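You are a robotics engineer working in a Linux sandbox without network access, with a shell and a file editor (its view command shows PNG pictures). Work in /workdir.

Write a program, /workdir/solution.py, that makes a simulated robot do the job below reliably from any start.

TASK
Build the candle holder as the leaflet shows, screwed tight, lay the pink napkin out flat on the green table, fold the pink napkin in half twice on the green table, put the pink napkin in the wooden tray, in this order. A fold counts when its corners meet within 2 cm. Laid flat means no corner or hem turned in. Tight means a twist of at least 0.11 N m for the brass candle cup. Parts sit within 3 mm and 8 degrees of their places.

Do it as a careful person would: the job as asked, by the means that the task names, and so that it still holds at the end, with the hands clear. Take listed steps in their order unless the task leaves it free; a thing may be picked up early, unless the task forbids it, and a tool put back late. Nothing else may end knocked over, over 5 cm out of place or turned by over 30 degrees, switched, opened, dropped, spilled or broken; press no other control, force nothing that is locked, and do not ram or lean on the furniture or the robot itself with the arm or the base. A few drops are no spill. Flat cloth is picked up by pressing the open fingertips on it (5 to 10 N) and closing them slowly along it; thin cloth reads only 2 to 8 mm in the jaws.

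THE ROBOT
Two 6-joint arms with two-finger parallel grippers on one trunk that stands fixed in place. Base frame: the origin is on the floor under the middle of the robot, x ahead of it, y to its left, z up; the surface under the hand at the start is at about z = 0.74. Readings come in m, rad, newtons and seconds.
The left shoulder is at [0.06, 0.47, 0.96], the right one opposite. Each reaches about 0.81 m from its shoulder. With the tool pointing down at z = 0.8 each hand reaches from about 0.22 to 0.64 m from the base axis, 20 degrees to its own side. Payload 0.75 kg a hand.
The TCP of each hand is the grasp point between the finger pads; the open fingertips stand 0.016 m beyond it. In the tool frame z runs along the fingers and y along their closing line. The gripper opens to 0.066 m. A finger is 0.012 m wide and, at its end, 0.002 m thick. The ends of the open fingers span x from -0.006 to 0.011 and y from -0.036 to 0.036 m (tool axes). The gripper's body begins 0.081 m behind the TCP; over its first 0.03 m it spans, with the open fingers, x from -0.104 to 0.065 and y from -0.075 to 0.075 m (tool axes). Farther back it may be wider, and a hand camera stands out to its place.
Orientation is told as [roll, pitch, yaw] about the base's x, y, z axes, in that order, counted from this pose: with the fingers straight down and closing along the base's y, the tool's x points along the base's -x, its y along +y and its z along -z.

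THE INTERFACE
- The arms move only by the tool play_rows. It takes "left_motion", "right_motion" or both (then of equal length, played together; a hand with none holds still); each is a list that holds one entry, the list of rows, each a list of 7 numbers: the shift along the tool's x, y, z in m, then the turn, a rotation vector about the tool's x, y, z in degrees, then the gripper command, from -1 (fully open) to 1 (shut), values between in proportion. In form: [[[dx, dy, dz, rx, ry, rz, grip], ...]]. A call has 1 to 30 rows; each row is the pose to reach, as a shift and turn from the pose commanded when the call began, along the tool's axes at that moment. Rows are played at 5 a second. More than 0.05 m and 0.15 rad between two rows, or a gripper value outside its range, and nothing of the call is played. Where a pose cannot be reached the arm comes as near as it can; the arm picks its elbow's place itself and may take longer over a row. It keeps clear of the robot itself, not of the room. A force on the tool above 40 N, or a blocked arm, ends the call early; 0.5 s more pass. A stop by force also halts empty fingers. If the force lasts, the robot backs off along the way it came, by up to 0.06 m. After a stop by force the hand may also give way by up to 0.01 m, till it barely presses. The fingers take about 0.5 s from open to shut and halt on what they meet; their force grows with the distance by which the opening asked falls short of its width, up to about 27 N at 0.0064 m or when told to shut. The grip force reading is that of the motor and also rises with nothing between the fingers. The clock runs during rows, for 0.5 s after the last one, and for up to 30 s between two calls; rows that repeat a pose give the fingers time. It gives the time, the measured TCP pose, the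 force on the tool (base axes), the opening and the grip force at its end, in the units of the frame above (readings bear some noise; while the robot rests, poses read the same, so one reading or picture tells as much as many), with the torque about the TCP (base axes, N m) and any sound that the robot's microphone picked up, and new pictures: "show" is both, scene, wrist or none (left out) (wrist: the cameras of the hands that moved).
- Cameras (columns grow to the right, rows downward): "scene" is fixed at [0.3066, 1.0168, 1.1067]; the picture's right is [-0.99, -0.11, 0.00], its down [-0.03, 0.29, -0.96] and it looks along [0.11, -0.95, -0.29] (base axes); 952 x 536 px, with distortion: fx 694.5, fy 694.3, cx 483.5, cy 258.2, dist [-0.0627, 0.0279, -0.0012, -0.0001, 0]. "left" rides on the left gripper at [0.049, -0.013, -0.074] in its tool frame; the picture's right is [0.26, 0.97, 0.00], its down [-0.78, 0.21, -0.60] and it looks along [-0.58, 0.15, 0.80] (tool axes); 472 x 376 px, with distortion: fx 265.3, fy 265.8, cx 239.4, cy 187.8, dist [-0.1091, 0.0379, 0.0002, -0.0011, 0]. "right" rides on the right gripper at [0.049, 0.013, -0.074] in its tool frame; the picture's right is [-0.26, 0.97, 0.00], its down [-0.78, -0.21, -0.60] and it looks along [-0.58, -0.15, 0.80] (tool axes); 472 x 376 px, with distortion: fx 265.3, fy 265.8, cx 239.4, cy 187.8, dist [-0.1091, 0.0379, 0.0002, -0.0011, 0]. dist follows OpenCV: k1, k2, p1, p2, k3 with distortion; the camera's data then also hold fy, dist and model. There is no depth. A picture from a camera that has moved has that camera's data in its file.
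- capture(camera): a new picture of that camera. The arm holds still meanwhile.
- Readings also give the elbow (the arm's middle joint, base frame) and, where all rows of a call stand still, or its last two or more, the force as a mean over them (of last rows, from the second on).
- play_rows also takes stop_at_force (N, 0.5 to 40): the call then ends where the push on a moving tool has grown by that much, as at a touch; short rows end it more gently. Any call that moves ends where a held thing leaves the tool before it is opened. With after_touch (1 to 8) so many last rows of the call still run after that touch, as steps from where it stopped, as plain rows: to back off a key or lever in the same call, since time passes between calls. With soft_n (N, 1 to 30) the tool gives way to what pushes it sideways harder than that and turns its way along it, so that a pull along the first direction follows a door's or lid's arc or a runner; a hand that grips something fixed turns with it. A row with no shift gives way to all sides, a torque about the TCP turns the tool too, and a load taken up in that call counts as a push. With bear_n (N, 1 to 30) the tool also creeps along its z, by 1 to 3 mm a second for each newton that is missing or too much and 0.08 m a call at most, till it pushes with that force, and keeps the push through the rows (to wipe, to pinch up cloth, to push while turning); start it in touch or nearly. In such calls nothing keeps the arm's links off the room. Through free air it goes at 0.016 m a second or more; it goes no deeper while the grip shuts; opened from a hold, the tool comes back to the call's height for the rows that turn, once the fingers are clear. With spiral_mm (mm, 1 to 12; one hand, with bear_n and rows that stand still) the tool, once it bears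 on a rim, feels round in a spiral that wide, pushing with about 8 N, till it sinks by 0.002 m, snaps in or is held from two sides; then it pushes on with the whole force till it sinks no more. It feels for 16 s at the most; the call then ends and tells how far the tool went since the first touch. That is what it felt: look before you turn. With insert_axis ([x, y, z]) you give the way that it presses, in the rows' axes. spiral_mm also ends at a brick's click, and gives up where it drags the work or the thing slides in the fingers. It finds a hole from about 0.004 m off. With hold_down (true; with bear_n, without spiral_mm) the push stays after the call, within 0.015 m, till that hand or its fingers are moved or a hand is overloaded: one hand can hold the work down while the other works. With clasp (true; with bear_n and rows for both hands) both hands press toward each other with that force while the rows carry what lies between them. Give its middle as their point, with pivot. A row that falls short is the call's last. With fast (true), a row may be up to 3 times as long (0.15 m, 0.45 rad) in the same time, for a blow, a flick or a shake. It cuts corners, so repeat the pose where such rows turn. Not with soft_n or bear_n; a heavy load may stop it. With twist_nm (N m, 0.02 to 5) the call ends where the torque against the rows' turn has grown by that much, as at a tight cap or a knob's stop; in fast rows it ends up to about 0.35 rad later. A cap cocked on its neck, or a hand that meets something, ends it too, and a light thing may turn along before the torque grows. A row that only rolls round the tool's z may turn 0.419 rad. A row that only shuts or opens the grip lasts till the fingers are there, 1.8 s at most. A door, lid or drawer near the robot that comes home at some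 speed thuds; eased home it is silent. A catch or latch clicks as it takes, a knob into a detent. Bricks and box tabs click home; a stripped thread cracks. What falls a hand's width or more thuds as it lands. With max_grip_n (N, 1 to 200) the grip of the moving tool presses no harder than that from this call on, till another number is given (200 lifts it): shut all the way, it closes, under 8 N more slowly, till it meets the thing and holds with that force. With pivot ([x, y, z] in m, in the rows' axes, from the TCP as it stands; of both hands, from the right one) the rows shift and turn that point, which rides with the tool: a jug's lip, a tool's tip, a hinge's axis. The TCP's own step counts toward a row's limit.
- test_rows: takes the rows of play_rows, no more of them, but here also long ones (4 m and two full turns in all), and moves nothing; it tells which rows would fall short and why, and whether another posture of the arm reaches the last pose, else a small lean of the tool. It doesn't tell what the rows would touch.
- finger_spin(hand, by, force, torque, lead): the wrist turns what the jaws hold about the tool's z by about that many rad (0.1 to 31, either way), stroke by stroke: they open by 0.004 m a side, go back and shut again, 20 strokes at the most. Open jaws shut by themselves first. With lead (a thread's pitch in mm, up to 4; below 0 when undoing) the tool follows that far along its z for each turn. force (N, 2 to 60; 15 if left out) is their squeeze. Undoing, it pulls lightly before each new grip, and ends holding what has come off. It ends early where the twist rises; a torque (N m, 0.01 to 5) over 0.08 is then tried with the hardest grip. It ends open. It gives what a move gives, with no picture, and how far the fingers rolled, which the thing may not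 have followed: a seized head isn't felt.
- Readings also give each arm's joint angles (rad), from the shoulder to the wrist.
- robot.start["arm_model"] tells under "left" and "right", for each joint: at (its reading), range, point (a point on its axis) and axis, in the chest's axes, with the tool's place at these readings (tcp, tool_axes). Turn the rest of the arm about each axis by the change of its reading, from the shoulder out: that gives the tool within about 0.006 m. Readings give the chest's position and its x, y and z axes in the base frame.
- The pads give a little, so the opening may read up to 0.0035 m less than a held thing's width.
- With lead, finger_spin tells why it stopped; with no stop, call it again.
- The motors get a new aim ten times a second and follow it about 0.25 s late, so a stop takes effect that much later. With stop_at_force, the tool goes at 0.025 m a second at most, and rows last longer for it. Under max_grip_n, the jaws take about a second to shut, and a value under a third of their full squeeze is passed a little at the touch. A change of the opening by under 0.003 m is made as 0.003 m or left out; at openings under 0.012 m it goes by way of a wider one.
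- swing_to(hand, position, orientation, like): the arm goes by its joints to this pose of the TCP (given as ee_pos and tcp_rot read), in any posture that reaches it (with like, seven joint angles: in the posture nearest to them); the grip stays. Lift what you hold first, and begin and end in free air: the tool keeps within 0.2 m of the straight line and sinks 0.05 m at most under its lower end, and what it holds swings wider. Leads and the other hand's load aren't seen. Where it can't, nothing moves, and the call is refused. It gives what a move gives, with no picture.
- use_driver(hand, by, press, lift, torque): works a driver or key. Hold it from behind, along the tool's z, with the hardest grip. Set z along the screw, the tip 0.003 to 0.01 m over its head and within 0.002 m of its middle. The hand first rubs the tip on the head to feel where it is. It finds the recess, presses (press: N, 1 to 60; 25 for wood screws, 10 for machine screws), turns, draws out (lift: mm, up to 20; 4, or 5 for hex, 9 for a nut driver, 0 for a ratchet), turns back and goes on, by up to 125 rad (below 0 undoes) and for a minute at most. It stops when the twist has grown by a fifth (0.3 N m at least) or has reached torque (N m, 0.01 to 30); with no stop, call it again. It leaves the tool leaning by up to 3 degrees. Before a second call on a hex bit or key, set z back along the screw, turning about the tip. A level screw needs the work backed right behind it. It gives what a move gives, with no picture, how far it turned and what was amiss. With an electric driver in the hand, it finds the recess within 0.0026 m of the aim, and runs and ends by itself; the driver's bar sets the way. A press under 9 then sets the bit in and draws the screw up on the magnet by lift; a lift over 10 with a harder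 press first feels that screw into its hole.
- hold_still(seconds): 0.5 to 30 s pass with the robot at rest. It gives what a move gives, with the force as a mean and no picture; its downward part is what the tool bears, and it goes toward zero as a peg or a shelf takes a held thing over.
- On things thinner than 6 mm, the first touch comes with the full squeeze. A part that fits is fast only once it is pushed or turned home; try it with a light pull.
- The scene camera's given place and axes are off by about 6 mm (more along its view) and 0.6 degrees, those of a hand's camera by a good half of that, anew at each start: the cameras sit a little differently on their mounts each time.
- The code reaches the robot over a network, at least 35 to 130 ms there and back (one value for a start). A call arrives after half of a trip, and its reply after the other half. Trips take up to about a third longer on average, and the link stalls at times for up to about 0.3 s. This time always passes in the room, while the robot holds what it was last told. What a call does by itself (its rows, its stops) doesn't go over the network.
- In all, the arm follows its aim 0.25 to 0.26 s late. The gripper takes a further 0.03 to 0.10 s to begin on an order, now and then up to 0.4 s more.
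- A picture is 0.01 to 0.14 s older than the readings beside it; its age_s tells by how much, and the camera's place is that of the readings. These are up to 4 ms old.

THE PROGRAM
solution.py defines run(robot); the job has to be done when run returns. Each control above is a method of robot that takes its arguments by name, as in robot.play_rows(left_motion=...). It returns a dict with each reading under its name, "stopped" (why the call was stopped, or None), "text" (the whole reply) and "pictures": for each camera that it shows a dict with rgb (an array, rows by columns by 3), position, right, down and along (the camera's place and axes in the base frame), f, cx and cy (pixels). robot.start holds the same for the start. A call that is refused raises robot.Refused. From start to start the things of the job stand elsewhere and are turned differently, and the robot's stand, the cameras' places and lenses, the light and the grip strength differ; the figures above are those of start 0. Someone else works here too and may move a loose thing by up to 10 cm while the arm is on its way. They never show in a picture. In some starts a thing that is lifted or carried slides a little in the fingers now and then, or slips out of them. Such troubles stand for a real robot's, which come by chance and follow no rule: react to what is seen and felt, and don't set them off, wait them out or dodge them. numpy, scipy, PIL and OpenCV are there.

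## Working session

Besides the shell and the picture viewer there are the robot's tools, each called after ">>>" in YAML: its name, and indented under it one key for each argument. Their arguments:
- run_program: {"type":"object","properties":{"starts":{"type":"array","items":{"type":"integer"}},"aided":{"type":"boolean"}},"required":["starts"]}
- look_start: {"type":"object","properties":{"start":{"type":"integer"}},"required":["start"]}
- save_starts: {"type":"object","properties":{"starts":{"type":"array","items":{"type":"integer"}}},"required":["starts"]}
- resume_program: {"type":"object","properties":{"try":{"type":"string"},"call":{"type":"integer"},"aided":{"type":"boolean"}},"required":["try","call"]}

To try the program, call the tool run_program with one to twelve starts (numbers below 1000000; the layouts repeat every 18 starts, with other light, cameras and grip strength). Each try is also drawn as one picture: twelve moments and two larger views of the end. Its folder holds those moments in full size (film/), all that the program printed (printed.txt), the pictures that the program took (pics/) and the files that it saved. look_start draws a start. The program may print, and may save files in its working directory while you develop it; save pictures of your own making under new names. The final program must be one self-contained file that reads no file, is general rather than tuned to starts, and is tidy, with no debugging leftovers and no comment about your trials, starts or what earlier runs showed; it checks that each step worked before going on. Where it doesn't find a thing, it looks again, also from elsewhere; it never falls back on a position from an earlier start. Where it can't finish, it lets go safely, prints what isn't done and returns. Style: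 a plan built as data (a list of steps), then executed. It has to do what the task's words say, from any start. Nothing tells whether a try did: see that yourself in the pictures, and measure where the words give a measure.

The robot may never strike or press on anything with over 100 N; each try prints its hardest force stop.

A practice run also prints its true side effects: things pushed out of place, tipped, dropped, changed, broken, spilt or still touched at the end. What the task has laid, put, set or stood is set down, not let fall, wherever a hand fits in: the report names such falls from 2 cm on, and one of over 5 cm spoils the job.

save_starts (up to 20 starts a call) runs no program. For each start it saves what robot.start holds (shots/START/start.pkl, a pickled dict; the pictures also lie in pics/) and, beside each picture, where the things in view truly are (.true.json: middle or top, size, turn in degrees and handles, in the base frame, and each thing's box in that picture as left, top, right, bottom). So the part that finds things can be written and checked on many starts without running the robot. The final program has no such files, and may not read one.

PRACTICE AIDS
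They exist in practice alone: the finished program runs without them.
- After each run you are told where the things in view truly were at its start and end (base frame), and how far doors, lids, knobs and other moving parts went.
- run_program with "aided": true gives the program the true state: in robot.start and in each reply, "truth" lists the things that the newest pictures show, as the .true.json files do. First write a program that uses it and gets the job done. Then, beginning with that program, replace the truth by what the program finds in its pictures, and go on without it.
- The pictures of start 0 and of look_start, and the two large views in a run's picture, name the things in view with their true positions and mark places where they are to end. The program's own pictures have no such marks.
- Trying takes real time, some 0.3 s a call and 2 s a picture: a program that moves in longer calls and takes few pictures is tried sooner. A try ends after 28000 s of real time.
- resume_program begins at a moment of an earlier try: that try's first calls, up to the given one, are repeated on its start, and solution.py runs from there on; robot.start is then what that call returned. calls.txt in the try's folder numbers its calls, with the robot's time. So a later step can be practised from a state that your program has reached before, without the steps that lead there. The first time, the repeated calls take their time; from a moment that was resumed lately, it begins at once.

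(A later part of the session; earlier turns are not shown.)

View /workdir/v/a.png

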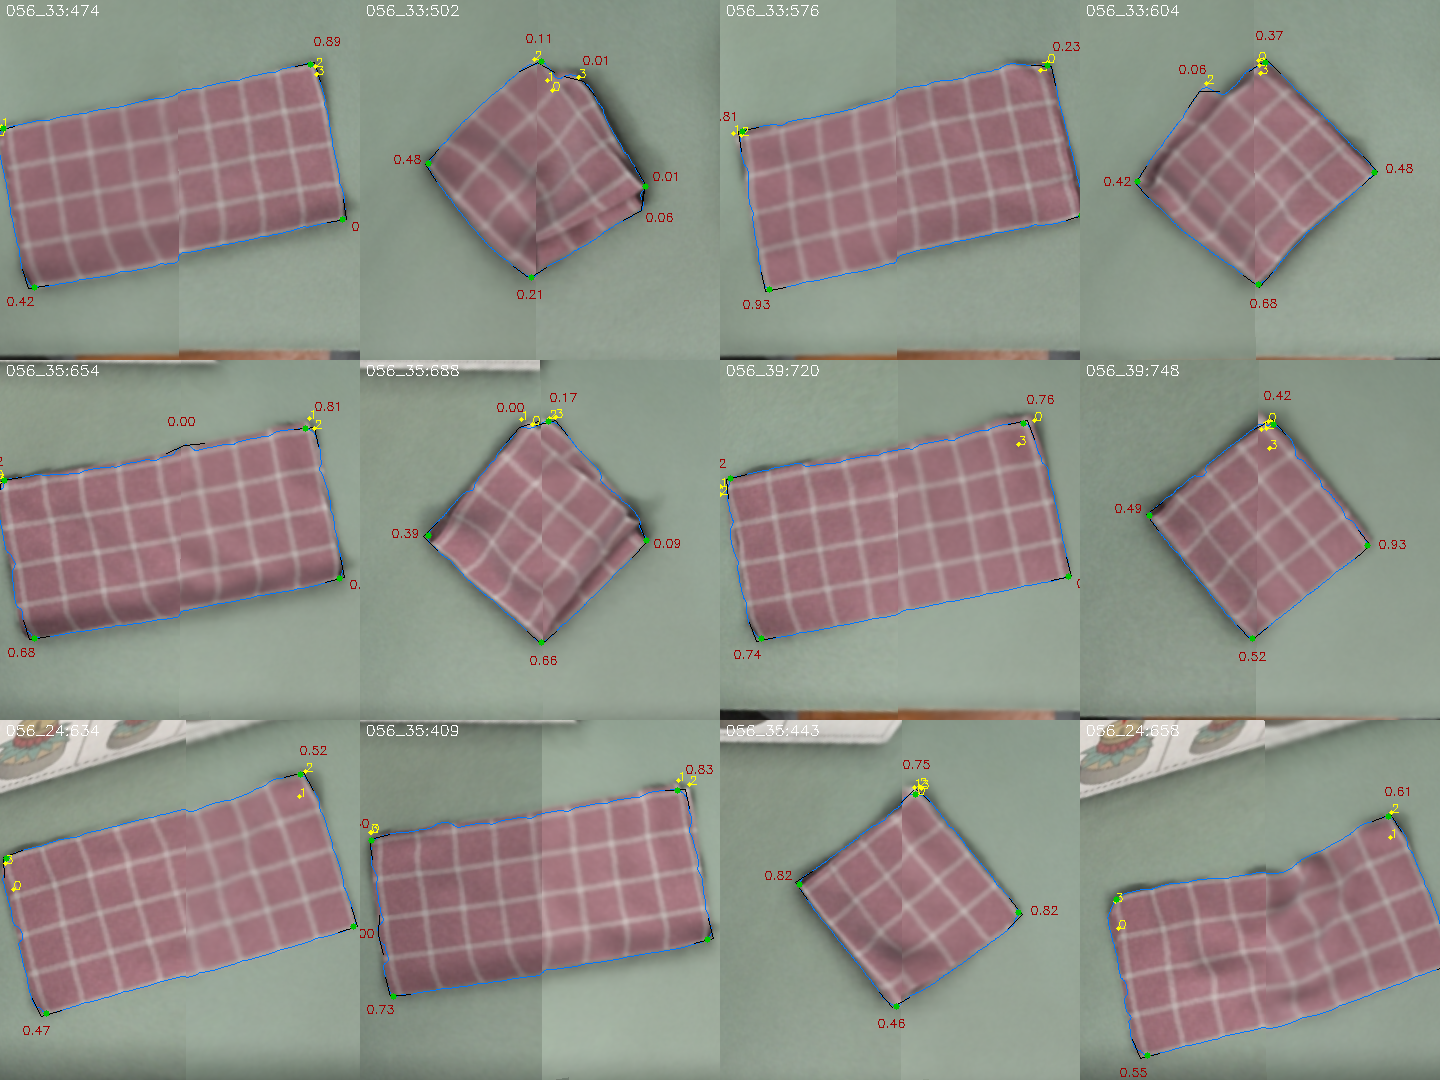

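```bash
cd /workdir; for d in runs/056_start*; do echo "== $d"; grep -E '^(LOOK|W STEP fold the napkin in half$)' $d/dev.txt | grep -B1 'W STEP' | grep LOOK | cut -c1-250; done; grep -E '^(W|LOOK)' runs/056_start24/dev.txt | grep -A14 'W STEP fold the napkin in half$' | cut -c1-220
```

```text
== runs/056_start19
== runs/056_start22
LOOK 330 rt 1044 area 1.004 [311. 320. 316. 316.] [445. 448.] [324. 330.] [[0.88, 0.83, 0.9, 0.92], [0.78, 0.9, 0.9, 0.82]] True 0.99 0.75 [[554, 224, 10], [570, -96, 1], [243, -109, 1], [237, 216, 2]]
LOOK 549 rt 2314 area 0.987 [312. 315. 315. 308.] [441. 442.] [324. 327.] [[0.58, 0.85, 0.5, 0.89], [0.83, 0.86, 0.67, 0.86]] True 0.98 0.758 [[588, -99, 1], [586, 212, 1], [264, 212, 1], [265, -108, 1]]
== runs/056_start23
== runs/056_start24
LOOK 612 rt 2097 area 0.991 [309. 310. 302. 314.] [437. 436.] [322. 330.] [[0.59, 0.48, 0.46, 0.72], [0.76, 0.57, 0.67, 0.74]] True 0.95 0.756 [[227, 64, 11], [304, -229, 12], [603, -175, 1], [527, 128, 14]]
== runs/056_start28
LOOK 435 rt 1319 area 0.999 [307. 311. 314. 315.] [442. 441.] [324. 328.] [[0.57, 0.77, 0.95, 0.86], [0.75, 0.88, 0.83, 0.83]] True 0.99 0.75 [[672, 155, 4], [665, -167, 1], [340, -154, 1], [358, 156, 10]]
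LOOK 687 rt 2731 area 0.974 [312. 303. 303. 317.] [432. 441.] [318. 325.] [[0.81, 0.67, 0.99, 0.87], [0.75, 0.73, 0.73, 0.81]] True 0.98 0.75 [[673, 161, 1], [666, -161, 2], [353, -159, 1], [353, 152, 7]]
== runs/056_start29
LOOK 365 rt 1057 area 0.973 [314. 308. 307. 309.] [439. 437.] [321. 321.] [[0.8, 0.45, 0.96, 0.91], [0.79, 0.7, 0.87, 0.89]] True 0.97 0.746 [[569, 155, 1], [553, -162, 1], [234, -146, 1], [246, 171, 1]]
LOOK 518 rt 1926 area 0.991 [307. 313. 316. 312.] [446. 437.] [323. 322.] [[0.8, 0.75, 0.93, 0.65], [0.84, 0.82, 0.84, 0.69]] True 0.99 0.75 [[247, -171, 1], [227, 152, 2], [543, 170, 1], [574, -151, 1]]
== runs/056_start30
LOOK 483 rt 1740 area 0.987 [312. 307. 312. 314.] [441. 439.] [321. 322.] [[0.97, 0.53, 0.98, 0.93], [0.76, 0.81, 0.86, 0.75]] True 0.98 0.746 [[577, 254, 1], [254, 263, 1], [242, -50, 1], [563, -69, 1]]
== runs/056_start33
LOOK 450 rt 1304 area 1.014 [316. 312. 314. 320.] [451. 442.] [326. 328.] [[0.85, 0.53, 0.74, 0.9], [0.88, 0.86, 0.9, 0.86]] True 1.0 0.751 [[295, 185, 1], [623, 167, 2], [606, -157, 1], [285, -136, 11]]
LOOK 554 rt 1867 area 0.97 [298. 308. 311. 311.] [435. 433.] [325. 328.] [[1.04, 0.94, 0.54, 0.87], [0.75, 0.8, 0.81, 0.82]] True 0.95 0.75 [[270, -140, 2], [282, 180, 3], [589, 170, 1], [588, -135, 10]]
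== runs/056_start34
LOOK 353 rt 1008 area 1.008 [319. 318. 315. 310.] [438. 454.] [325. 335.] [[0.92, 0.83, 0.91, 0.85], [0.88, 0.84, 0.87, 0.69]] True 0.99 0.746 [[600, 155, 6], [608, -162, 1], [283, -177, 1], [281, 146, 1]]
== runs/056_start35
LOOK 383 rt 1106 area 0.992 [312. 316. 315. 308.] [443. 441.] [322. 327.] [[0.73, 0.94, 0.88, 0.9], [0.9, 0.87, 0.82, 0.62]] True 0.97 0.752 [[571, 161, 1], [583, -153, 1], [259, -146, 1], [273, 178, 1]]
LOOK 632 rt 2425 area 0.999 [327. 313. 314. 312.] [442. 452.] [333. 327.] [[0.86, 0.68, 0.89, 0.69], [0.82, 0.86, 0.88, 0.78]] True 0.98 0.746 [[579, 163, 3], [576, -157, 1], [253, -159, 1], [253, 162, 1]]
== runs/056_start39
LOOK 698 rt 2628 area 0.993 [314. 296. 313. 314.] [440. 434.] [327. 323.] [[0.72, 0.76, 0.81, 0.54], [0.87, 0.78, 0.82, 0.72]] True 0.98 0.753 [[624, -160, 2], [619, 163, 1], [297, 155, 1], [312, -145, 13]]
== runs/056_start43
LOOK 382 rt 1085 area 1.0 [318. 310. 316. 313.] [442. 447.] [324. 326.] [[0.87, 0.84, 0.88, 0.89], [0.78, 0.79, 0.87, 0.83]] True 1.0 0.752 [[594, 204, 12], [610, -121, 1], [283, -132, 1], [272, 184, 1]]
LOOK 529 rt 1904 area 0.986 [315. 313. 311. 308.] [443. 439.] [325. 323.] [[0.85, 0.96, 0.63, 0.94], [0.88, 0.85, 0.75, 0.73]] True 0.97 0.75 [[276, 192, 2], [597, 190, 1], [593, -129, 6], [273, -127, 3]]
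W STEP fold the napkin in half
W fold (array([ 0.4132, -0.0529]), 0.211930373582355) (array([0.43 , 0.059]), 0.28) 0.286 [[-0.0, -0.0, -0.0, -0.0, -0.0, -0.0, -0.0], [-0.0, -0.0, -0.0, -0.0, -0.0, -0.0, -0.0]] [0.55, 0.55]
W line left [-0.0024 -0.0005]
W line right [-0.0039 -0.0008]
W e [array([ 1.6, -1.2,  3.2]), array([-2.8,  0.2,  0.2])]
W pinch [0.0024] [0.0024] [0.0019, 0.0024]
W carried [0.0019, 0.0024] [[501, 244, 15], [580, -49, 25], [604, -54, 12], [522, 253, 21]]
W carried [0.0019, 0.0024] [[439, 224, 1], [534, -62, 1], [559, -67, 8], [465, 233, 13]]
LOOK 634 rt 2208 area 0.522 [160. 320. 161. 305.] [349. 354.] [168. 333.] [0] True 0.5 0.753 [[440, 225, 1], [533, -61, 1], [558, -67, 8], [466, 233, 13]]
W STEP fold the napkin in half again
W fold (array([0.3665, 0.0436]), -1.297706400975329) (array([0.4375, 0.036 ]), -0.9) 0.139 [[-0.0, 0.2, 0.2, 0.2, 0.2, 0.2, 0.2, 0.2], [-0.5, -0.3, -0.3, -0.3, -0.3, -0.3, -0.3, -0.3]] [0.7, 0.55]
W line left [-0.0029 -0.0044]
W line right [ 0.0048 -0.0023]
W e [array([-0.8, -0.9,  3.8]), array([-3.9, -0.4,  1.2])]
W pinch [0.0019] [0.0019] [0.0019]
```

```bash
cd /workdir; for s in 24 28 33 39 34 35 22 43 30; do echo "== $s"; awk '/^W STEP/{p=($0 ~ /lay the napkin/)} p&&/^(W (sweep|AGAIN|square|stretch|fetch|pinch)|LOOK)/' runs/056_start$s/dev.txt | sed -E 's/^LOOK ([0-9]+) rt [0-9]+ area ([0-9.]+) (\[[^]]*\]) .*/L\1:\2/; s/^W sweep (-?1) ([0-9]+) ([0-9.]+) [-0-9.]+ ([-0-9.]+).*(over)?/S\1(\2,\4)/; s/^W pinch .*\[(.*)\]$/p\1/; s/^W AGAIN.*/EMPTY/; s/^W square.*/Q/; s/^W stretch.*/STR/; s/^W fetch.*/FETCH/; s/0\.00//g' | tr '\n' ' '; echo; done
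```

```text
== 24
L361:0.265 STR L373:0.409 S-1(320,4.54) p19, 19 L395:0.819 S1(321,6.87) p2, 48 L417:0.965 Q L427:0.979 Q L437:0.992 S-1(321,7.74) p2, 19 L459:0.973 S-1(329,5.44) p0.0, 17 EMPTY L474:0.943 S1(321,6.51) p19, 27 L500:0.986 Q L512:1.005 Q L524:1.003 S-1(321,7.1) p2, 2 L546:0.974 Q L558:0.983 Q L570:0.982 S1(332,6.79) p17, 14 L591:0.799 S1(335,7.15) p19, 2 L612:0.991 L684:0.479 S-1(301,3.61) p17, 2 L706:0.462 S1(323,4.34) p17, 0.0131 L727:0.969 Q L739:0.974 
== 28
L343:0.354 STR L353:0.423 S-1(296,3.95) p24, 2 L378:0.978 Q L390:0.992 Q L402:0.976 S1(322,7.55) p17, 19 L424:0.99 Q L435:0.999 L488:0.467 S1(310,4.33) p2, 26 L514:0.483 S-1(322,3.6) p19, 32 L536:0.372 S-1(305,3.5) p17, 22 L558:0.492 S1(317,6.92) p0.0, 19 EMPTY L575:0.475 S1(278,4.87) p19, 19 L599:0.604 S1(318,5.77) p2, 19 L621:0.969 Q L633:0.9 S-1(300,3.53) p0.0, 22 EMPTY L648:0.87 S-1(330,4.77) p26, 0.0 EMPTY L665:0.844 S1(313,3.0) p15, 22 L687:0.974 
== 33
L374:0.248 S-1(249,3.54) p24, 2 L401:0.703 S1(292,7.17) p2, 2 L426:0.968 Q L438:0.977 Q L450:1.014 L505:0.279 S1(326,3.39) p2, 31 L529:0.564 S-1(271,3.94) p2, 2 L554:0.97 L607:0.29 S1(346,4.23) p17, 2 L629:0.343 S-1(316,3.47) p17, 31 L651:0.511 S1(257,3.87) p0.0, 2 EMPTY L666:0.479 S1(252,3.39) p2, 2 L691:0.816 S-1(308,5.58) p2, 2 L713:0.864 S-1(317,7.09) p2, 2 L736:0.979 
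== 39
L373:0.273 STR L385:0.421 S-1(335,4.21) p2, 2 L407:0.863 S-1(313,6.6) p2, 03 EMPTY L424:0.854 S-1(297,5.39) p2, 2 L449:0.956 S-1(322,3.77) p2, 2 L472:0.981 S1(322,2.52) p2, 0.0 EMPTY L487:0.974 S1(323,4.75) p17, 2 L509:0.991 S-1(315,7.05) p24, 2 L531:0.999 S1(317,3.99) p2, 0.0 EMPTY L546:0.992 S-1(319,6.94) p2, 2 L568:0.952 S1(333,5.7) p17, 2 L590:0.994 S1(291,2.96) p2, 0.0 EMPTY L605:0.984 S-1(319,6.55) p2, 2 L628:0.964 S-1(326,5.82) p2, 2 L651:0.967 S1(289,5.19) p2, 17 L676:0.868 S1(320,6.67) p2, 2 L698:0.993 
== 34
L331:0.387 S-1(303,7.1) p19, 19 L353:1.008 L462:0.298 L465:0.301 FETCH p19 L483:0.227 S-1(309,3.66) p19, 22 L506:0.351 STR L518:0.383 S1(291,3.46) p22, 22 L541:0.713 S-1(307,6.7) p19, 19 L566:0.991 Q L578:0.999 S-1(326,8.17) p19, 22 L600:0.997 S1(327,5.03) p19, 22 L621:0.88 S1(319,9.28) p19, 19 L643:0.994 Q L655:1.004 S-1(316,6.74) p19, 0.0 EMPTY L670:0.951 S-1(316,6.18) p22, 19 L693:1.013 Q L703:1.007 Q L713:1.013 Q L724:1.013 
== 35
L312:0.334 L315:0.335 S-1(366,2.49) p22, 22 L337:0.89 S1(318,7.13) p25, 24 L359:0.975 Q L371:0.984 Q L383:0.992 L473:0.27 L476:0.277 FETCH p0.0122 L497:0.196 S-1(309,6.09) p0.0, 22 EMPTY L512:0.159 S-1(336,2.9) p18, 33 L537:0.287 S1(358,4.19) p22, 28 L561:0.525 S-1(323,6.51) p22, 26 L586:0.907 S1(316,8.4) p21, 19 L610:0.981 Q L622:0.98 Q L632:0.999 
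== 22
L298:0.327 S-1(317,6.8) p17, 17 L320:0.986 Q L330:1.004 L410:0.291 L413:0.291 FETCH p48 L434:0.172 S-1(297,3.62) p36, 17 L458:0.237 S1(293,4.1) p0.0126, 25 L480:0.577 S-1(312,7.09) p2, 17 L502:0.951 Q L514:0.912 S1(315,7.77) p2, 17 L538:0.926 Q L549:0.987 L624:0.481 S1(305,3.57) p45, 31 L645:0.434 
== 43
L347:0.326 S-1(276,4.3) p2, 22 L370:0.971 Q L382:1.0 L461:0.408 S1(334,3.68) p2, 2 L482:0.956 Q L494:0.886 S-1(320,7.61) p22, 2 L517:0.977 Q L529:0.986 L608:0.385 S1(319,4.06) p26, 19 L629:0.512 S1(338,3.58) p17, 2 L651:0.892 S-1(318,7.28) p0.0, 2 EMPTY L666:0.913 S-1(319,6.96) p0.0, 2 EMPTY L681:0.92 S-1(315,6.77) p2, 2 L703:0.998 
== 30
L320:0.277 STR L331:0.382 S-1(321,4.6) p2, 18 L354:0.806 S1(288,5.82) p2, 25 L376:0.983 Q L388:0.996 S-1(317,6.78) p2, 2 L411:0.965 Q L423:0.968 Q L435:0.961 S1(317,4.91) p18, 2 L461:0.847 S1(320,9.72) p2, 2 L483:0.987 
```

```bash
cd /workdir; cat src/20_robot.py | sed -n 1,400p
```

```text
# --------------------------------------------------------------------------------------------
# Arms and cameras
# --------------------------------------------------------------------------------------------

class Arm:
    """One arm: its kinematics, the errors of its readings, and its last state."""

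    JOINTS = [0, 1, 3, 4, 5, 6]
    UPPER_ARM = 0.306
    FOREARM = 0.3
    HAND = 0.2          # from the wrist to the TCP
    REACH = 0.588       # from the shoulder to the wrist, a little short of a stretched elbow
    LOWEST = 0.06       # the elbow stays this far over the shoulder, short of that joint's stop
    SAG = np.array([0, 0.04, 0.023, 0.035, 0.05, 0])                    # rad a joint gives per metre of the hand's lever
    GIVE = np.array([0.007, 0.0038, 0.0029, 0.012, 0.012, 0])           # rad a joint gives per N m
    STICK = np.array([0.0042, 0.0098, 0.0078, 0.001, 0.001, 0.003])     # rad a joint trails its command, for friction

    def __init__(self, name, start):
        model = start["arm_model"][name]
        self.name = name
        self.side = 1 if name == "left" else -1
        self.base = np.array(start["chest position"])
        self.axes = np.array([unit(model["axis"][j]) for j in self.JOINTS])
        self.points = np.array(model["point"])[self.JOINTS]
        self.zero = np.array(model["at"])[self.JOINTS]
        self.limits = np.array(model["range"])[self.JOINTS]
        self.tcp = np.array(model["tcp"])
        left, _, right = np.linalg.svd(np.array(model["tool_axes"]).T)
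        self.tool = left @ right
        self.shoulder = self.base + self.points[1]
        self.offsets = np.zeros(6)      # true joint angles less their readings
        self.mount = np.zeros(6)        # the camera's shift on its mount and its turn about the fingertips
        self.table = np.zeros(3)        # the table's colour in the camera
        self.lead = np.zeros(6)         # how far each joint's command is ahead of it
        self.load = np.zeros(6)         # and how much farther, to press the tool down
        self.aim = np.zeros(6)          # the joint angles that the last row was meant to reach
        self.read(start)
        self.grip = grip_for(self.width)
        self.resync()

    def chain(self, q):
        """Joint axes, points on them, and the tool's position and orientation at these angles."""
        rot, pos, axes, points = np.eye(3), self.base, [], []
        for axis, point, angle in zip(self.axes, self.points, q - self.zero):
            axes.append(rot @ axis)
            points.append(rot @ point + pos)
            rot = rot @ turn(axis * angle)
            pos = points[-1] - rot @ point
        return np.array(axes), np.array(points), rot @ self.tcp + pos, rot @ self.tool

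    def solve(self, pos, rot, q):
        """Joint angles near q that put the tool at this pose, or as near to it as they get."""
        for _ in range(40):
            axes, points, now_pos, now_rot = self.chain(q)
            miss = np.r_[pos - now_pos, turn_of(rot @ now_rot.T)]
            if np.abs(miss).max() < 2e-6:
                break
            jacobian = np.c_[np.cross(axes, now_pos - points), axes].T
            step = np.linalg.solve(jacobian.T @ jacobian + 1e-5 * np.eye(6), jacobian.T @ miss)
            q = q + step * min(1.0, 0.3 / max(np.abs(step).max(), 1e-9))
            q[2] = max(q[2], self.limits[2, 0] + 0.1)
        return q

    def read(self, reply):
        roll, pitch, yaw = reply[self.name + "_tcp_rot"]
        rot = turn([0, 0, yaw]) @ turn([0, pitch, 0]) @ turn([roll, 0, 0]) @ DOWN
        self.reading = (np.array(reply[self.name + "_ee_pos"]), rot)
        self.q = self.solve(*self.reading, np.array(reply[self.name + "_joint angles"])[self.JOINTS])
        self.width = reply[self.name + "_width"]
        self.force = np.array(reply.get(self.name + "_mean force", reply[self.name + "_force"]))
        self.torque = np.array(reply[self.name + "_torque"])

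    def sag(self, q):
        axes, points, tcp, tool = self.chain(q)
        return self.SAG * np.cross(axes, tcp - 0.09 * tool[:, 2] - points)[:, 2]

    def resync(self):
        """Reckon the commanded orientation, along whose axes rows are told, from the reading."""
        self.commanded = self.chain(self.q + self.sag(self.q))[3]

    def slacken(self):
        """Take it that the command lies where the arm has come to rest."""
        self.lead, self.load = np.zeros(6), np.zeros(6)

    @property
    def pose(self):
        """Where the tool truly is."""
        return self.chain(self.q + self.offsets)[2:]

    @property
    def pos(self):
        return self.pose[0]

    @property
    def rot(self):
        return self.pose[1]

    @property
    def tip(self):
        pos, rot = self.pose
        return pos + TIP * rot[:, 2]

    def forearm(self, wrist):
        """The elbow's axis and the forearm's direction, with the wrist at this place or these places."""
        line = wrist - self.shoulder
        far = np.linalg.norm(line, axis=-1, keepdims=True)
        hinge = unit(np.cross(UP, line))
        bend = np.arccos(np.clip((self.FOREARM ** 2 + far ** 2 - self.UPPER_ARM ** 2) / (2 * self.FOREARM * far), -1, 1))
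        return hinge, (np.cos(bend) * line + np.sin(bend) * np.cross(hinge, line)) / far

    def wrist(self, pos, rot):
        """The wrist's place, the forearm's roll and the wrist's pitch and roll, for a pose or for poses."""
        closing, pointing = rot[..., 1], rot[..., 2]
        place = pos - self.HAND * pointing
        hinge, forearm = self.forearm(place)
        axis = np.cross(forearm, pointing)
        angles = [np.arctan2(dot(np.cross(hinge, axis), forearm), dot(hinge, axis)),
                  np.arctan2(np.linalg.norm(axis, axis=-1), dot(forearm, pointing)),
                  np.arctan2(dot(np.cross(axis, closing), pointing), dot(axis, closing))]
        return np.concatenate([place, np.stack(angles, -1)], -1)

    def pose_of(self, wrist):
        """The pose that belongs to a wrist's place and angles."""
        hinge, forearm = self.forearm(wrist[:3])
        axis = turn(forearm * wrist[3]) @ hinge
        pointing = turn(axis * wrist[4]) @ forearm
        closing = turn(pointing * wrist[5]) @ axis
        return wrist[:3] + self.HAND * pointing, np.stack([np.cross(closing, pointing), closing, pointing], 1)

    def glide(self, a, b, share):
        """The pose a share of the way from a to b, with the wrist on a straight line and its joints turning evenly."""
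        return self.pose_of((1 - share) * self.wrist(*a) + share * self.wrist(*b))

    def reaches(self, pos, rot):
        """Whether a pose is in reach and clear of the stand, with the wrist not straight and no joint near a stop."""
        wrist = self.wrist(pos, rot)
        far = np.linalg.norm(wrist[..., :3] - self.shoulder, axis=-1)
        elbow = wrist[..., :3] - self.FOREARM * self.forearm(wrist[..., :3])[1] - self.shoulder
        clear = ((pos[..., 0] > 0.225) | (pos[..., 2] > 0.9)) & (hand_box((pos, rot)).gap(STAND) > 0)
        return (clear & (far > 0.22) & (far < self.REACH) & (elbow[..., 2] > self.LOWEST) & (np.abs(wrist[..., 3]) < 1.45)
                & (wrist[..., 4] > 0.3) & (wrist[..., 4] < 2.0) & (np.abs(wrist[..., 5]) < 2.9))

    def follows(self, *path):
        """Whether every pose along these straight legs is in reach, with no wrist roll past its stop."""
        poses = [between(a, b, share) for a, b in zip(path, path[1:]) for share in np.linspace(0, 1, 7)]
        return (all(self.reaches(*pose) for pose in poses)
                and np.abs(np.diff([self.wrist(*pose)[5] for pose in poses])).max() < 2)

    def bearing(self, xy):
        return heading(np.asarray(xy)[:2] - self.shoulder[:2])

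    def leaning(self, tip, yaw, most=0.8):
        """The most upright pose that puts the fingertips at tip with this yaw, or None."""
        for lean in np.arange(0, most + 0.001, 0.025):
            rot = attitude(yaw, lean)
            if self.reaches(tip - TIP * rot[:, 2], rot):
                return tip - TIP * rot[:, 2], rot
        return None

    def reaching(self, tip, rot, most=1.25):
        """The pose with the fingertips at tip that is tilted least from rot, outward, to be in reach; or None."""
        hinge = np.r_[-across(toward(self.bearing(tip))), 0]
        for tilt in np.arange(0, most + 0.001, 0.025):
            tilted = turn(hinge * tilt) @ rot
            if self.reaches(tip - TIP * tilted[:, 2], tilted):
                return tip - TIP * tilted[:, 2], tilted
        return None

    def rows(self, poses, grips, presses):
        """The rows that lead through these true poses with these downward forces.

        Each joint is led by what its friction holds back and by what it gives under the force. Rows count
        from the last command, which the readings give away only while the tool presses on nothing.
        """
        q, lead, rows = self.aim if self.load.any() else self.q, self.lead, []
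        start = self.chain(q + self.sag(q) + lead + self.load)[2:]
        if not self.load.any() and norm(turn_of(self.commanded @ start[1].T)) > 0.06:
            self.resync()
        turned_at = q + self.load
        for pose, grip, press in zip(poses, grips, presses):
            q = self.solve(*pose, q + self.offsets) - self.offsets
            axes, points, tcp, tool = self.chain(q)
            self.load = -press * self.GIVE * np.cross(axes, tcp + TIP * tool[:, 2] - points)[:, 2]
            moves = np.abs(q + self.load - turned_at) > 0.0012
            lead = np.where(moves, self.STICK * np.sign(q + self.load - turned_at), lead)
            turned_at = np.where(moves, q + self.load, turned_at)
            pos, rot = self.chain(q + self.sag(q) + lead + self.load)[2:]
            shift = self.commanded.T @ (pos - start[0])
            swing = self.commanded.T @ turn_of(rot @ start[1].T)
            rows.append([*shift, *np.degrees(swing), grip])
        self.aim, self.lead = q, lead
        return rows


def halved(rows):
    """The arms' rows, with more put in wherever a step would be too long."""
    table = np.array(list(rows.values()))
    while True:
        steps = np.diff(table[..., :6], axis=1, prepend=0)
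        long = ((np.linalg.norm(steps[..., :3], axis=2) > 0.049) | (np.linalg.norm(steps[..., 3:], axis=2) > 8.4)).any(0)
        if not long.any():
            return dict(zip(rows, table))
        middles = table - np.pad(steps, ((0, 0), (0, 0), (0, 1))) / 2
        table = np.insert(table, np.flatnonzero(long), middles[:, long], axis=1)


def grip_for(width):
    """The gripper command for this gap."""
    return float(np.clip(1 - 2 * width / OPENING, -1, 1))


class View:
    """A picture with its camera. The place of a hand's camera follows that arm's calibration."""

    def __init__(self, picture, arm=None):
        self.rgb = np.ascontiguousarray(picture["rgb"])
        self.size = np.array(self.rgb.shape[1::-1])
        self.matrix = np.array([[picture["f"], 0, picture["cx"]],
                                [0, picture.get("fy", picture["f"]), picture["cy"]], [0, 0, 1.0]])
        self.dist = np.array(picture.get("dist", np.zeros(5)), float)
        left, _, right = np.linalg.svd(np.stack([picture[k] for k in ("right", "down", "along")], 1))
        self.told = (np.array(picture["position"], float), left @ right)
        self.arm = arm
        if arm:
            self.joints = arm.chain(arm.q)
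            self.width = arm.width
        self.place()

    def free(self):
        """The pixels that the fingers leave free."""
        return ~finger_mask(self, 4)

    def tint(self):
        """The log colours, less those of the table."""
        return log_colour(self.rgb) - self.arm.table

    def placed(self, offsets, mount):
        """The camera's pose, given these errors of the joints and of its mount."""
        axes, points, tcp, tool = self.joints
        tip, twist = tcp + TIP * tool[:, 2], turn(tool @ mount[3:])
        pos, rot = tip + twist @ (self.told[0] - tip) + tool @ mount[:3], twist @ self.told[1]
        for j in range(5, -1, -1):
            swing = turn(axes[j] * offsets[j])
            pos, rot = points[j] + swing @ (pos - points[j]), swing @ rot
        return pos, rot

    def place(self):
        arm = self.arm
        self.pos, self.rot = self.placed(arm.offsets, arm.mount) if arm else self.told

    def project(self, points):
        """Pixels of base-frame points; far outside the picture for what the camera cannot see."""
        local = (np.asarray(points, float) - self.pos) @ self.rot
        flat = local[..., :2] / np.maximum(local[..., 2:], 1e-6)
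        x, y = flat[..., 0], flat[..., 1]
        r2 = np.minimum(x * x + y * y, 4.0)
        k1, k2, p1, p2, k3 = self.dist
        gain = 1 + r2 * (k1 + r2 * (k2 + r2 * k3))
        u = x * gain + 2 * p1 * x * y + p2 * (r2 + 2 * x * x)
        v = y * gain + p1 * (r2 + 2 * y * y) + 2 * p2 * x * y
        pixels = np.stack([u, v], -1) * np.diag(self.matrix)[:2] + self.matrix[:2, 2]
        return np.where(r2[..., None] < 4.0, pixels, -1e4)

    def local_rays(self, pixels):
        pixels = np.asarray(pixels, float)
        flat = cv2.undistortPoints(pixels.reshape(-1, 1, 2), self.matrix, self.dist)[:, 0]
        rays = np.c_[flat, np.ones(len(flat))]
        return (rays / np.linalg.norm(rays, axis=1, keepdims=True)).reshape(*pixels.shape[:-1], 3)

    def rays(self, pixels):
        return self.local_rays(pixels) @ self.rot.T

    def ground(self, pixels, height=0.0):
        """Where the rays of these pixels meet the level at this height over the table."""
        rays = self.rays(pixels)
        return self.pos + rays * ((TABLE_Z + height - self.pos[2]) / np.minimum(rays[..., 2:], -1e-3))

    def sample(self, image, points):
        """Values of an image of this view at the pixels of a 2-D array of points."""
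        pixels = self.project(points).astype(np.float32)
        return cv2.remap(image, pixels[..., 0], pixels[..., 1], cv2.INTER_LINEAR)


class Body:
    """The robot's two arms, moved in true base-frame poses."""

    def __init__(self, robot):
        self.robot = robot
        self.left, self.right = self.arms = [Arm(name, robot.start) for name in ("left", "right")]
        self.reply = robot.start

    def take(self, reply):
        self.reply = reply
        for arm in self.arms:
            arm.read(reply)
        return reply

    def view(self, arm=None):
        """A new picture from an arm's camera, or from the scene camera."""
        name = arm.name if arm else "scene"
        return View(self.robot.capture(camera=name)["pictures"][name], arm)

    def play(self, rows, **options):
        """Play rows, given for each arm; tells why the call was stopped, or None."""
        motions = {arm.name + "_motion": [np.array(own, float).tolist()] for arm, own in rows.items()}
        try:
            stopped = self.take(self.robot.play_rows(**motions, **options))["stopped"]
        except self.robot.Refused as refusal:
            for arm in rows:
                arm.slacken()
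            raise Again(f"the robot refuses a move: {refusal}")
        for arm, own in rows.items():
            swing = np.radians(own[-1][3:6])
            arm.grip = own[-1][6]
            arm.commanded = arm.commanded @ turn(swing)
            if stopped and norm(swing) > 0.02:
                arm.resync()
        for arm in self.arms if stopped else ():
            arm.slacken()
        return stopped

    def follow(self, poses, grip=None, press=0.0, **options):
        """Move arms together through their poses, one a row. Grip and press are numbers or lists by row, for all or by arm."""
        def by_row(values, arm):
            return np.resize(values[arm] if isinstance(values, dict) else values, total)[part]

        total = len(next(iter(poses.values())))
        size = math.ceil(total / math.ceil(total / 20))
        for first in range(0, total, size):
            part = slice(first, first + size)
            rows = {arm: arm.rows(own[part], by_row(arm.grip if grip is None else grip, arm), by_row(press, arm))
                    for arm, own in poses.items()}
            stopped = self.play(halved(rows), **options)
            if stopped:
                return stopped
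            for arm, own in poses.items():
                if not arm.load.any():
                    arm.lead = np.clip(arm.aim + arm.lead - arm.q, -arm.STICK, arm.STICK)
                goal = own[part][-1]
                if norm(goal[0] - arm.pos) > 0.03 or norm(turn_of(goal[1] @ arm.rot.T)) > 0.2:
                    arm.slacken()
                    stopped = "the arm falls short"
                    say("W SHORT", arm.name, goal[0], arm.pos)
            if stopped:
                return stopped
        return None

    def move(self, paths, speed=0.2, rest=0, **options):
        """Move arms together along straight legs through their lists of poses, equal in number."""
        poses = {arm: [] for arm in paths}
        last = {arm: arm.pose for arm in paths}
        for leg in zip(*paths.values()):
            goal = dict(zip(paths, leg))
            count = max(max(norm(goal[arm][0] - last[arm][0]) * 5 / speed,
                            norm(turn_of(goal[arm][1] @ last[arm][1].T)) / 0.11) for arm in paths)
            count = max(1, math.ceil(count))
            for arm in paths:
                poses[arm] += [between(last[arm], goal[arm], (k + 1) / count) for k in range(count)]
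            last = goal
        return self.follow({arm: own + own[-1:] * rest for arm, own in poses.items()}, **options)

    def travel(self, goals, speed=0.25, **options):
        """Move arms through free air to their poses, however far their wrists have to turn."""
        starts = {arm: arm.pose for arm in goals}
        shares = np.linspace(0, 1, 9)
        paths = {arm: [arm.glide(starts[arm], goals[arm], share) for share in shares] for arm in goals}
        step = max(max(norm(b[0] - a[0]) * 5 / speed, norm(turn_of(b[1] @ a[1].T)) / 0.135)
                   for path in paths.values() for a, b in zip(path, path[1:]))
        count = max(1, math.ceil(8 * step))
        return self.follow({arm: [arm.glide(starts[arm], goals[arm], (k + 1) / count) for k in range(count)]
                            for arm in goals}, **options)

    def go(self, arm, *path, **options):
        return self.move({arm: path}, **options)

    def still(self, arms, grips, **options):
        """Rows that only work the fingers."""
        return self.play({arm: [[0, 0, 0, 0, 0, 0, grip] for grip in grips] for arm in arms}, **options)

    def roll(self, arm, angle, step=0.4, grip=None, **options):
        """Turn only the last joint, by this much a row."""
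        count = math.ceil(abs(angle) / step)
        arm.aim = arm.aim - np.r_[np.zeros(5), angle]
        grip = arm.grip if grip is None else grip
        return self.play({arm: [[0, 0, 0, 0, 0, math.degrees(angle) * (k + 1) / count, grip] for k in range(count)]}, **options)

    def settle(self, goals, within=0.001, tries=4):
        """Bring arms to their poses against the friction of their joints."""
        for _ in range(tries):
            off = {arm: [pose] for arm, pose in goals.items()
                   if norm(pose[0] - arm.pos) > within or norm(turn_of(pose[1] @ arm.rot.T)) > 12 * within}
            if not off:
                return True
            self.move(off, speed=0.1)
        return False
```

```bash
cd /workdir; cat src/25_planning.py; sed -n 150,245p src/30_calibration.py
```

```text
# --------------------------------------------------------------------------------------------
# Planning how the hands hold cloth
# --------------------------------------------------------------------------------------------

LEANS = np.arange(-1.2, 1.21, 0.1)
LEANED = np.array([attitude(0, lean) for lean in LEANS])


class Station:
    """A place for the fingertips, with their closing line level along a heading or tilted toward it.

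    The hand is free to lean about that line, and to tilt by up to slack more or less.
    """

    def __init__(self, tip, closing, tilt=0.0, slack=0.0):
        self.tip, self.closing, self.tilt, self.slack = np.array(tip, float), closing, tilt, slack

    def choices(self, arm, flip, obstacles):
        """For each lean, the cost, position and orientation of an arm's best pose, with its hand this way round."""
        tilts = np.arange(-self.slack, self.slack + 0.01, 0.15)
        tilts -= tilts[np.abs(tilts).argmin()]
        hinge = np.r_[-across(toward(self.closing)), 0]
        leaned = turn(UP * (self.closing + flip * math.pi / 2)) @ LEANED
        rot = np.array([turn(hinge * (self.tilt + tilt)) for tilt in tilts])[:, None] @ leaned
        pos = tipped(self.tip, rot)[0]
        good = arm.reaches(pos, rot)
        for box in obstacles:
            good[good] = hand_box((pos[good], rot[good])).gap(box) > 0.005
        cost = np.where(good, np.add.outer(1.5 * tilts ** 2, LEANS ** 2) + 0.03 * arm.wrist(pos, rot)[..., 5] ** 2, np.inf)
        best = cost.argmin(0), np.arange(len(LEANS))
        return cost[best], pos[best], rot[best]


def joint_cost(choices):
    """The cost of the arms' choices taken together, by their leans; infinite where the hands would meet."""
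    cost = functools.reduce(np.add.outer, [own[0] for own in choices]).copy()
    if len(choices) == 2:
        picks = np.nonzero(np.isfinite(cost))
        first, second = (hand_box((pos[pick], rot[pick])) for (_, pos, rot), pick in zip(choices, picks))
        cost[picks] += np.where(first.gap(second) > 0.02, 0, np.inf)
    return cost


def plan_hands(stations, obstacles, stiffness, flipped):
    """Poses for a list of {arm: Station}: their cost and a list of {arm: pose}, or infinity and None.

    The stiffness weighs how a hand's lean changes from one station to the next. Flipped is what it costs
    for a hand to have its camera to the right of the closing heading.
    """
    arms, best = list(stations[0]), (math.inf, None)
    choices = functools.cache(lambda k, arm, flip: stations[k][arm].choices(arm, flip, obstacles))
    change = stiffness * np.subtract.outer(LEANS, LEANS) ** 2
    for flips in itertools.product((1, -1), repeat=len(arms)):
        totals, reached = [], flipped * len(stations) * flips.count(-1)
        while len(totals) < len(stations) and np.isfinite(reached).any():
            reached = reached + joint_cost([choices(len(totals), *key) for key in zip(arms, flips)])
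            totals.append(reached)
            for _ in arms:
                reached = (reached[..., None] + change).min(-2).T
        if not totals[-1].min() / len(stations) < best[0]:
            continue
        poses, ahead = [], 0.0
        for k in reversed(range(len(stations))):
            picks = np.unravel_index((totals[k] + ahead).argmin(), totals[k].shape)
            ahead = functools.reduce(np.add.outer, [change[pick] for pick in picks])
            poses.insert(0, {arm: tuple(own[pick] for own in choices(k, arm, flip)[1:]) for arm, flip, pick in zip(arms, flips, picks)})
        if np.abs(np.diff([[arm.wrist(*own[arm])[5] for arm in arms] for own in poses], axis=0)).max(initial=0) < 2:
            best = totals[-1].min() / len(stations), poses
    return best


def in_line(arms, middle, line, span, height, closing, tilt=0.0, slack=0.0):
    """Stations for both hands, a span apart on a line that runs from the right hand to the left."""
    return {arm: Station(at(middle + line * arm.side * span / 2, height), closing, tilt, slack) for arm in arms}


def legs(poses):
    """A list of {arm: pose} as {arm: list of poses}."""
    return {arm: [own[arm] for own in poses] for arm in poses[0]}


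    expected = np.r_[np.concatenate([np.r_[np.zeros(6), arm.mount[:3], np.zeros(3)] for arm in arms]), np.zeros(6 * count)]
    x, weight = expected.copy(), np.ones(len(rays))

    def summed(values, index, size):
        total = np.zeros((size, *values.shape[1:]))
        np.add.at(total, index, values)
        return total

    for step in range(14):
        places, turns, slope = np.zeros((count, 3)), np.zeros((count, 3, 3)), np.zeros((count, 6, len(x)))
        for i, view in enumerate(views):
            pos, rot = view.placed(*x[own[i]].reshape(2, 6))
            axes, points, tcp, tool = view.joints
            hinges = np.r_[points, np.tile(tcp + TIP * tool[:, 2], (3, 1))]
            twists = np.c_[np.cross(np.r_[axes, tool.T], pos - hinges), np.r_[axes, tool.T]].T
            places[i], turns[i] = pos + x[play[i]][:3], turn(x[play[i]][3:]) @ rot
            slope[i, :, own[i]] = np.c_[twists[:, :6], np.eye(6, 3) @ tool, twists[:, 6:]]
            slope[i, :, play[i]] = np.eye(6)
        slope = slope.reshape(6 * count, -1)
        sight = np.einsum("nij,nj->ni", turns[seen_in], rays)
        sideways = np.eye(3) - sight[:, :, None] * sight[:, None, :]
        far = np.ones(len(rays))
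        for _ in range(2):
            scaled = sideways * (weight / far ** 2)[:, None, None]
            pull = summed(np.einsum("nij,nj->ni", scaled, places[seen_in]), spot_of, len(tracks))
            spots = np.linalg.solve(summed(scaled, spot_of, len(tracks)) + 1e-7 * np.eye(3), pull[..., None])[..., 0]
            line = spots[spot_of] - places[seen_in]
            far = np.maximum(np.linalg.norm(line, axis=1), 0.05)
        line = line / far[:, None]
        miss = (line - sight) * focal
        error = np.linalg.norm(miss, axis=1)
        weight = 1 / (1 + (error / max(0.5, 8 * 0.6 ** step)) ** 2)
        by_spot = (np.eye(3) - line[:, :, None] * line[:, None, :]) * (focal / far)[:, None, None]
        by_view = np.concatenate([-by_spot, cross_matrices(sight) * focal], 2)
        trust = 4 * weight[:, None, None]
        view_t, spot_t = trust * by_view.transpose(0, 2, 1), trust * by_spot.transpose(0, 2, 1)
        link = np.zeros((count, 6, len(tracks), 3))
        link[seen_in, :, spot_of, :] = view_t @ by_spot
        give = np.linalg.inv(summed(spot_t @ by_spot, spot_of, len(tracks)) + np.eye(3))
        passed = np.einsum("aitj,tjk->aitk", link, give).reshape(6 * count, -1)
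        stiff = -passed @ link.reshape(6 * count, -1).T
        for i, block in enumerate(summed(view_t @ by_view, seen_in, count)):
            stiff[6 * i:6 * i + 6, 6 * i:6 * i + 6] += block
        push = (summed(view_t @ miss[..., None], seen_in, count).ravel()
                - passed @ summed(spot_t @ miss[..., None], spot_of, len(tracks)).ravel())
        stiff = slope.T @ stiff @ slope + np.diag(spread ** -2)
        x = x - np.linalg.solve(stiff, slope.T @ push + (x - expected) / spread ** 2)
    for k, arm in enumerate(arms):
        arm.offsets, arm.mount = x[12 * k:12 * k + 12].reshape(2, 6)
    for view in views:
        view.place()
    return spots[summed((error > 1.0).astype(float), spot_of, len(tracks)) == 0]


# Poses for the first look round: x, y (mirrored for the right hand), height, yaw and lean.
SURVEY = [((0.28, 0.27, 0.30, 0.0, 0.0), (0.28, 0.27, 0.30, -0.2, 0.0)),
          ((0.30, 0.47, 0.27, -0.5, 0.0), (0.36, 0.42, 0.27, -1.0, 0.0)),
          ((0.46, 0.46, 0.20, -1.2, 0.0), (0.48, 0.33, 0.20, -1.3, 0.0)),
          ((0.45, 0.30, 0.17, -0.3, 0.35), None),
          ((0.42, 0.10, 0.17, 0.7, 0.0), None),
          ((0.40, 0.00, 0.18, -0.5, 0.45), None),
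          ((0.33, 0.15, 0.23, -0.7, 0.0), None),
          ((0.32, 0.36, 0.26, 0.1, 0.0), (0.33, 0.12, 0.23, -0.7, 0.0)),
          (None, (0.40, 0.00, 0.18, -0.5, 0.45)),
          (None, (0.40, -0.05, 0.20, -0.9, 0.6)),
          (None, (0.40, 0.10, 0.18, 0.1, 0.0))]


def park_pose(arm):
    return at((0.30, 0.42 * arm.side), 0.27), attitude(-0.2 * arm.side)


def park(body):
    """Lift the hands over all that stands on the table, and take them to their sides."""
    low = [arm for arm in body.arms if arm.tip[2] < TABLE_Z + 0.13]
    if low:
        body.move({arm: [raised(arm.pose, TABLE_Z + 0.14 - arm.tip[2])] for arm in low})
    body.travel({arm: park_pose(arm) for arm in body.arms})


def calibrate(body):
    """Look round with both hands and find the errors of their readings. Returns the views and spots."""
    views = []
    for stops in SURVEY:
        goals = {arm: [(at((stop[0], stop[1] * arm.side), stop[2]), attitude(stop[3] * arm.side, stop[4]))]
                 for arm, stop in zip(body.arms, stops) if stop}
        body.move(goals, grip=-1, rest=2)
        views += [body.view(arm) for arm in goals]
    body.move({arm: [park_pose(arm)] for arm in body.arms})
    for arm in body.arms:
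        own = [view for view in views if view.arm is arm]
        arm.mount[:3] = fit_mount(own)
        arm.table = table_colour(own)
    return views, adjust(views, find_tracks(views), body.arms)
```

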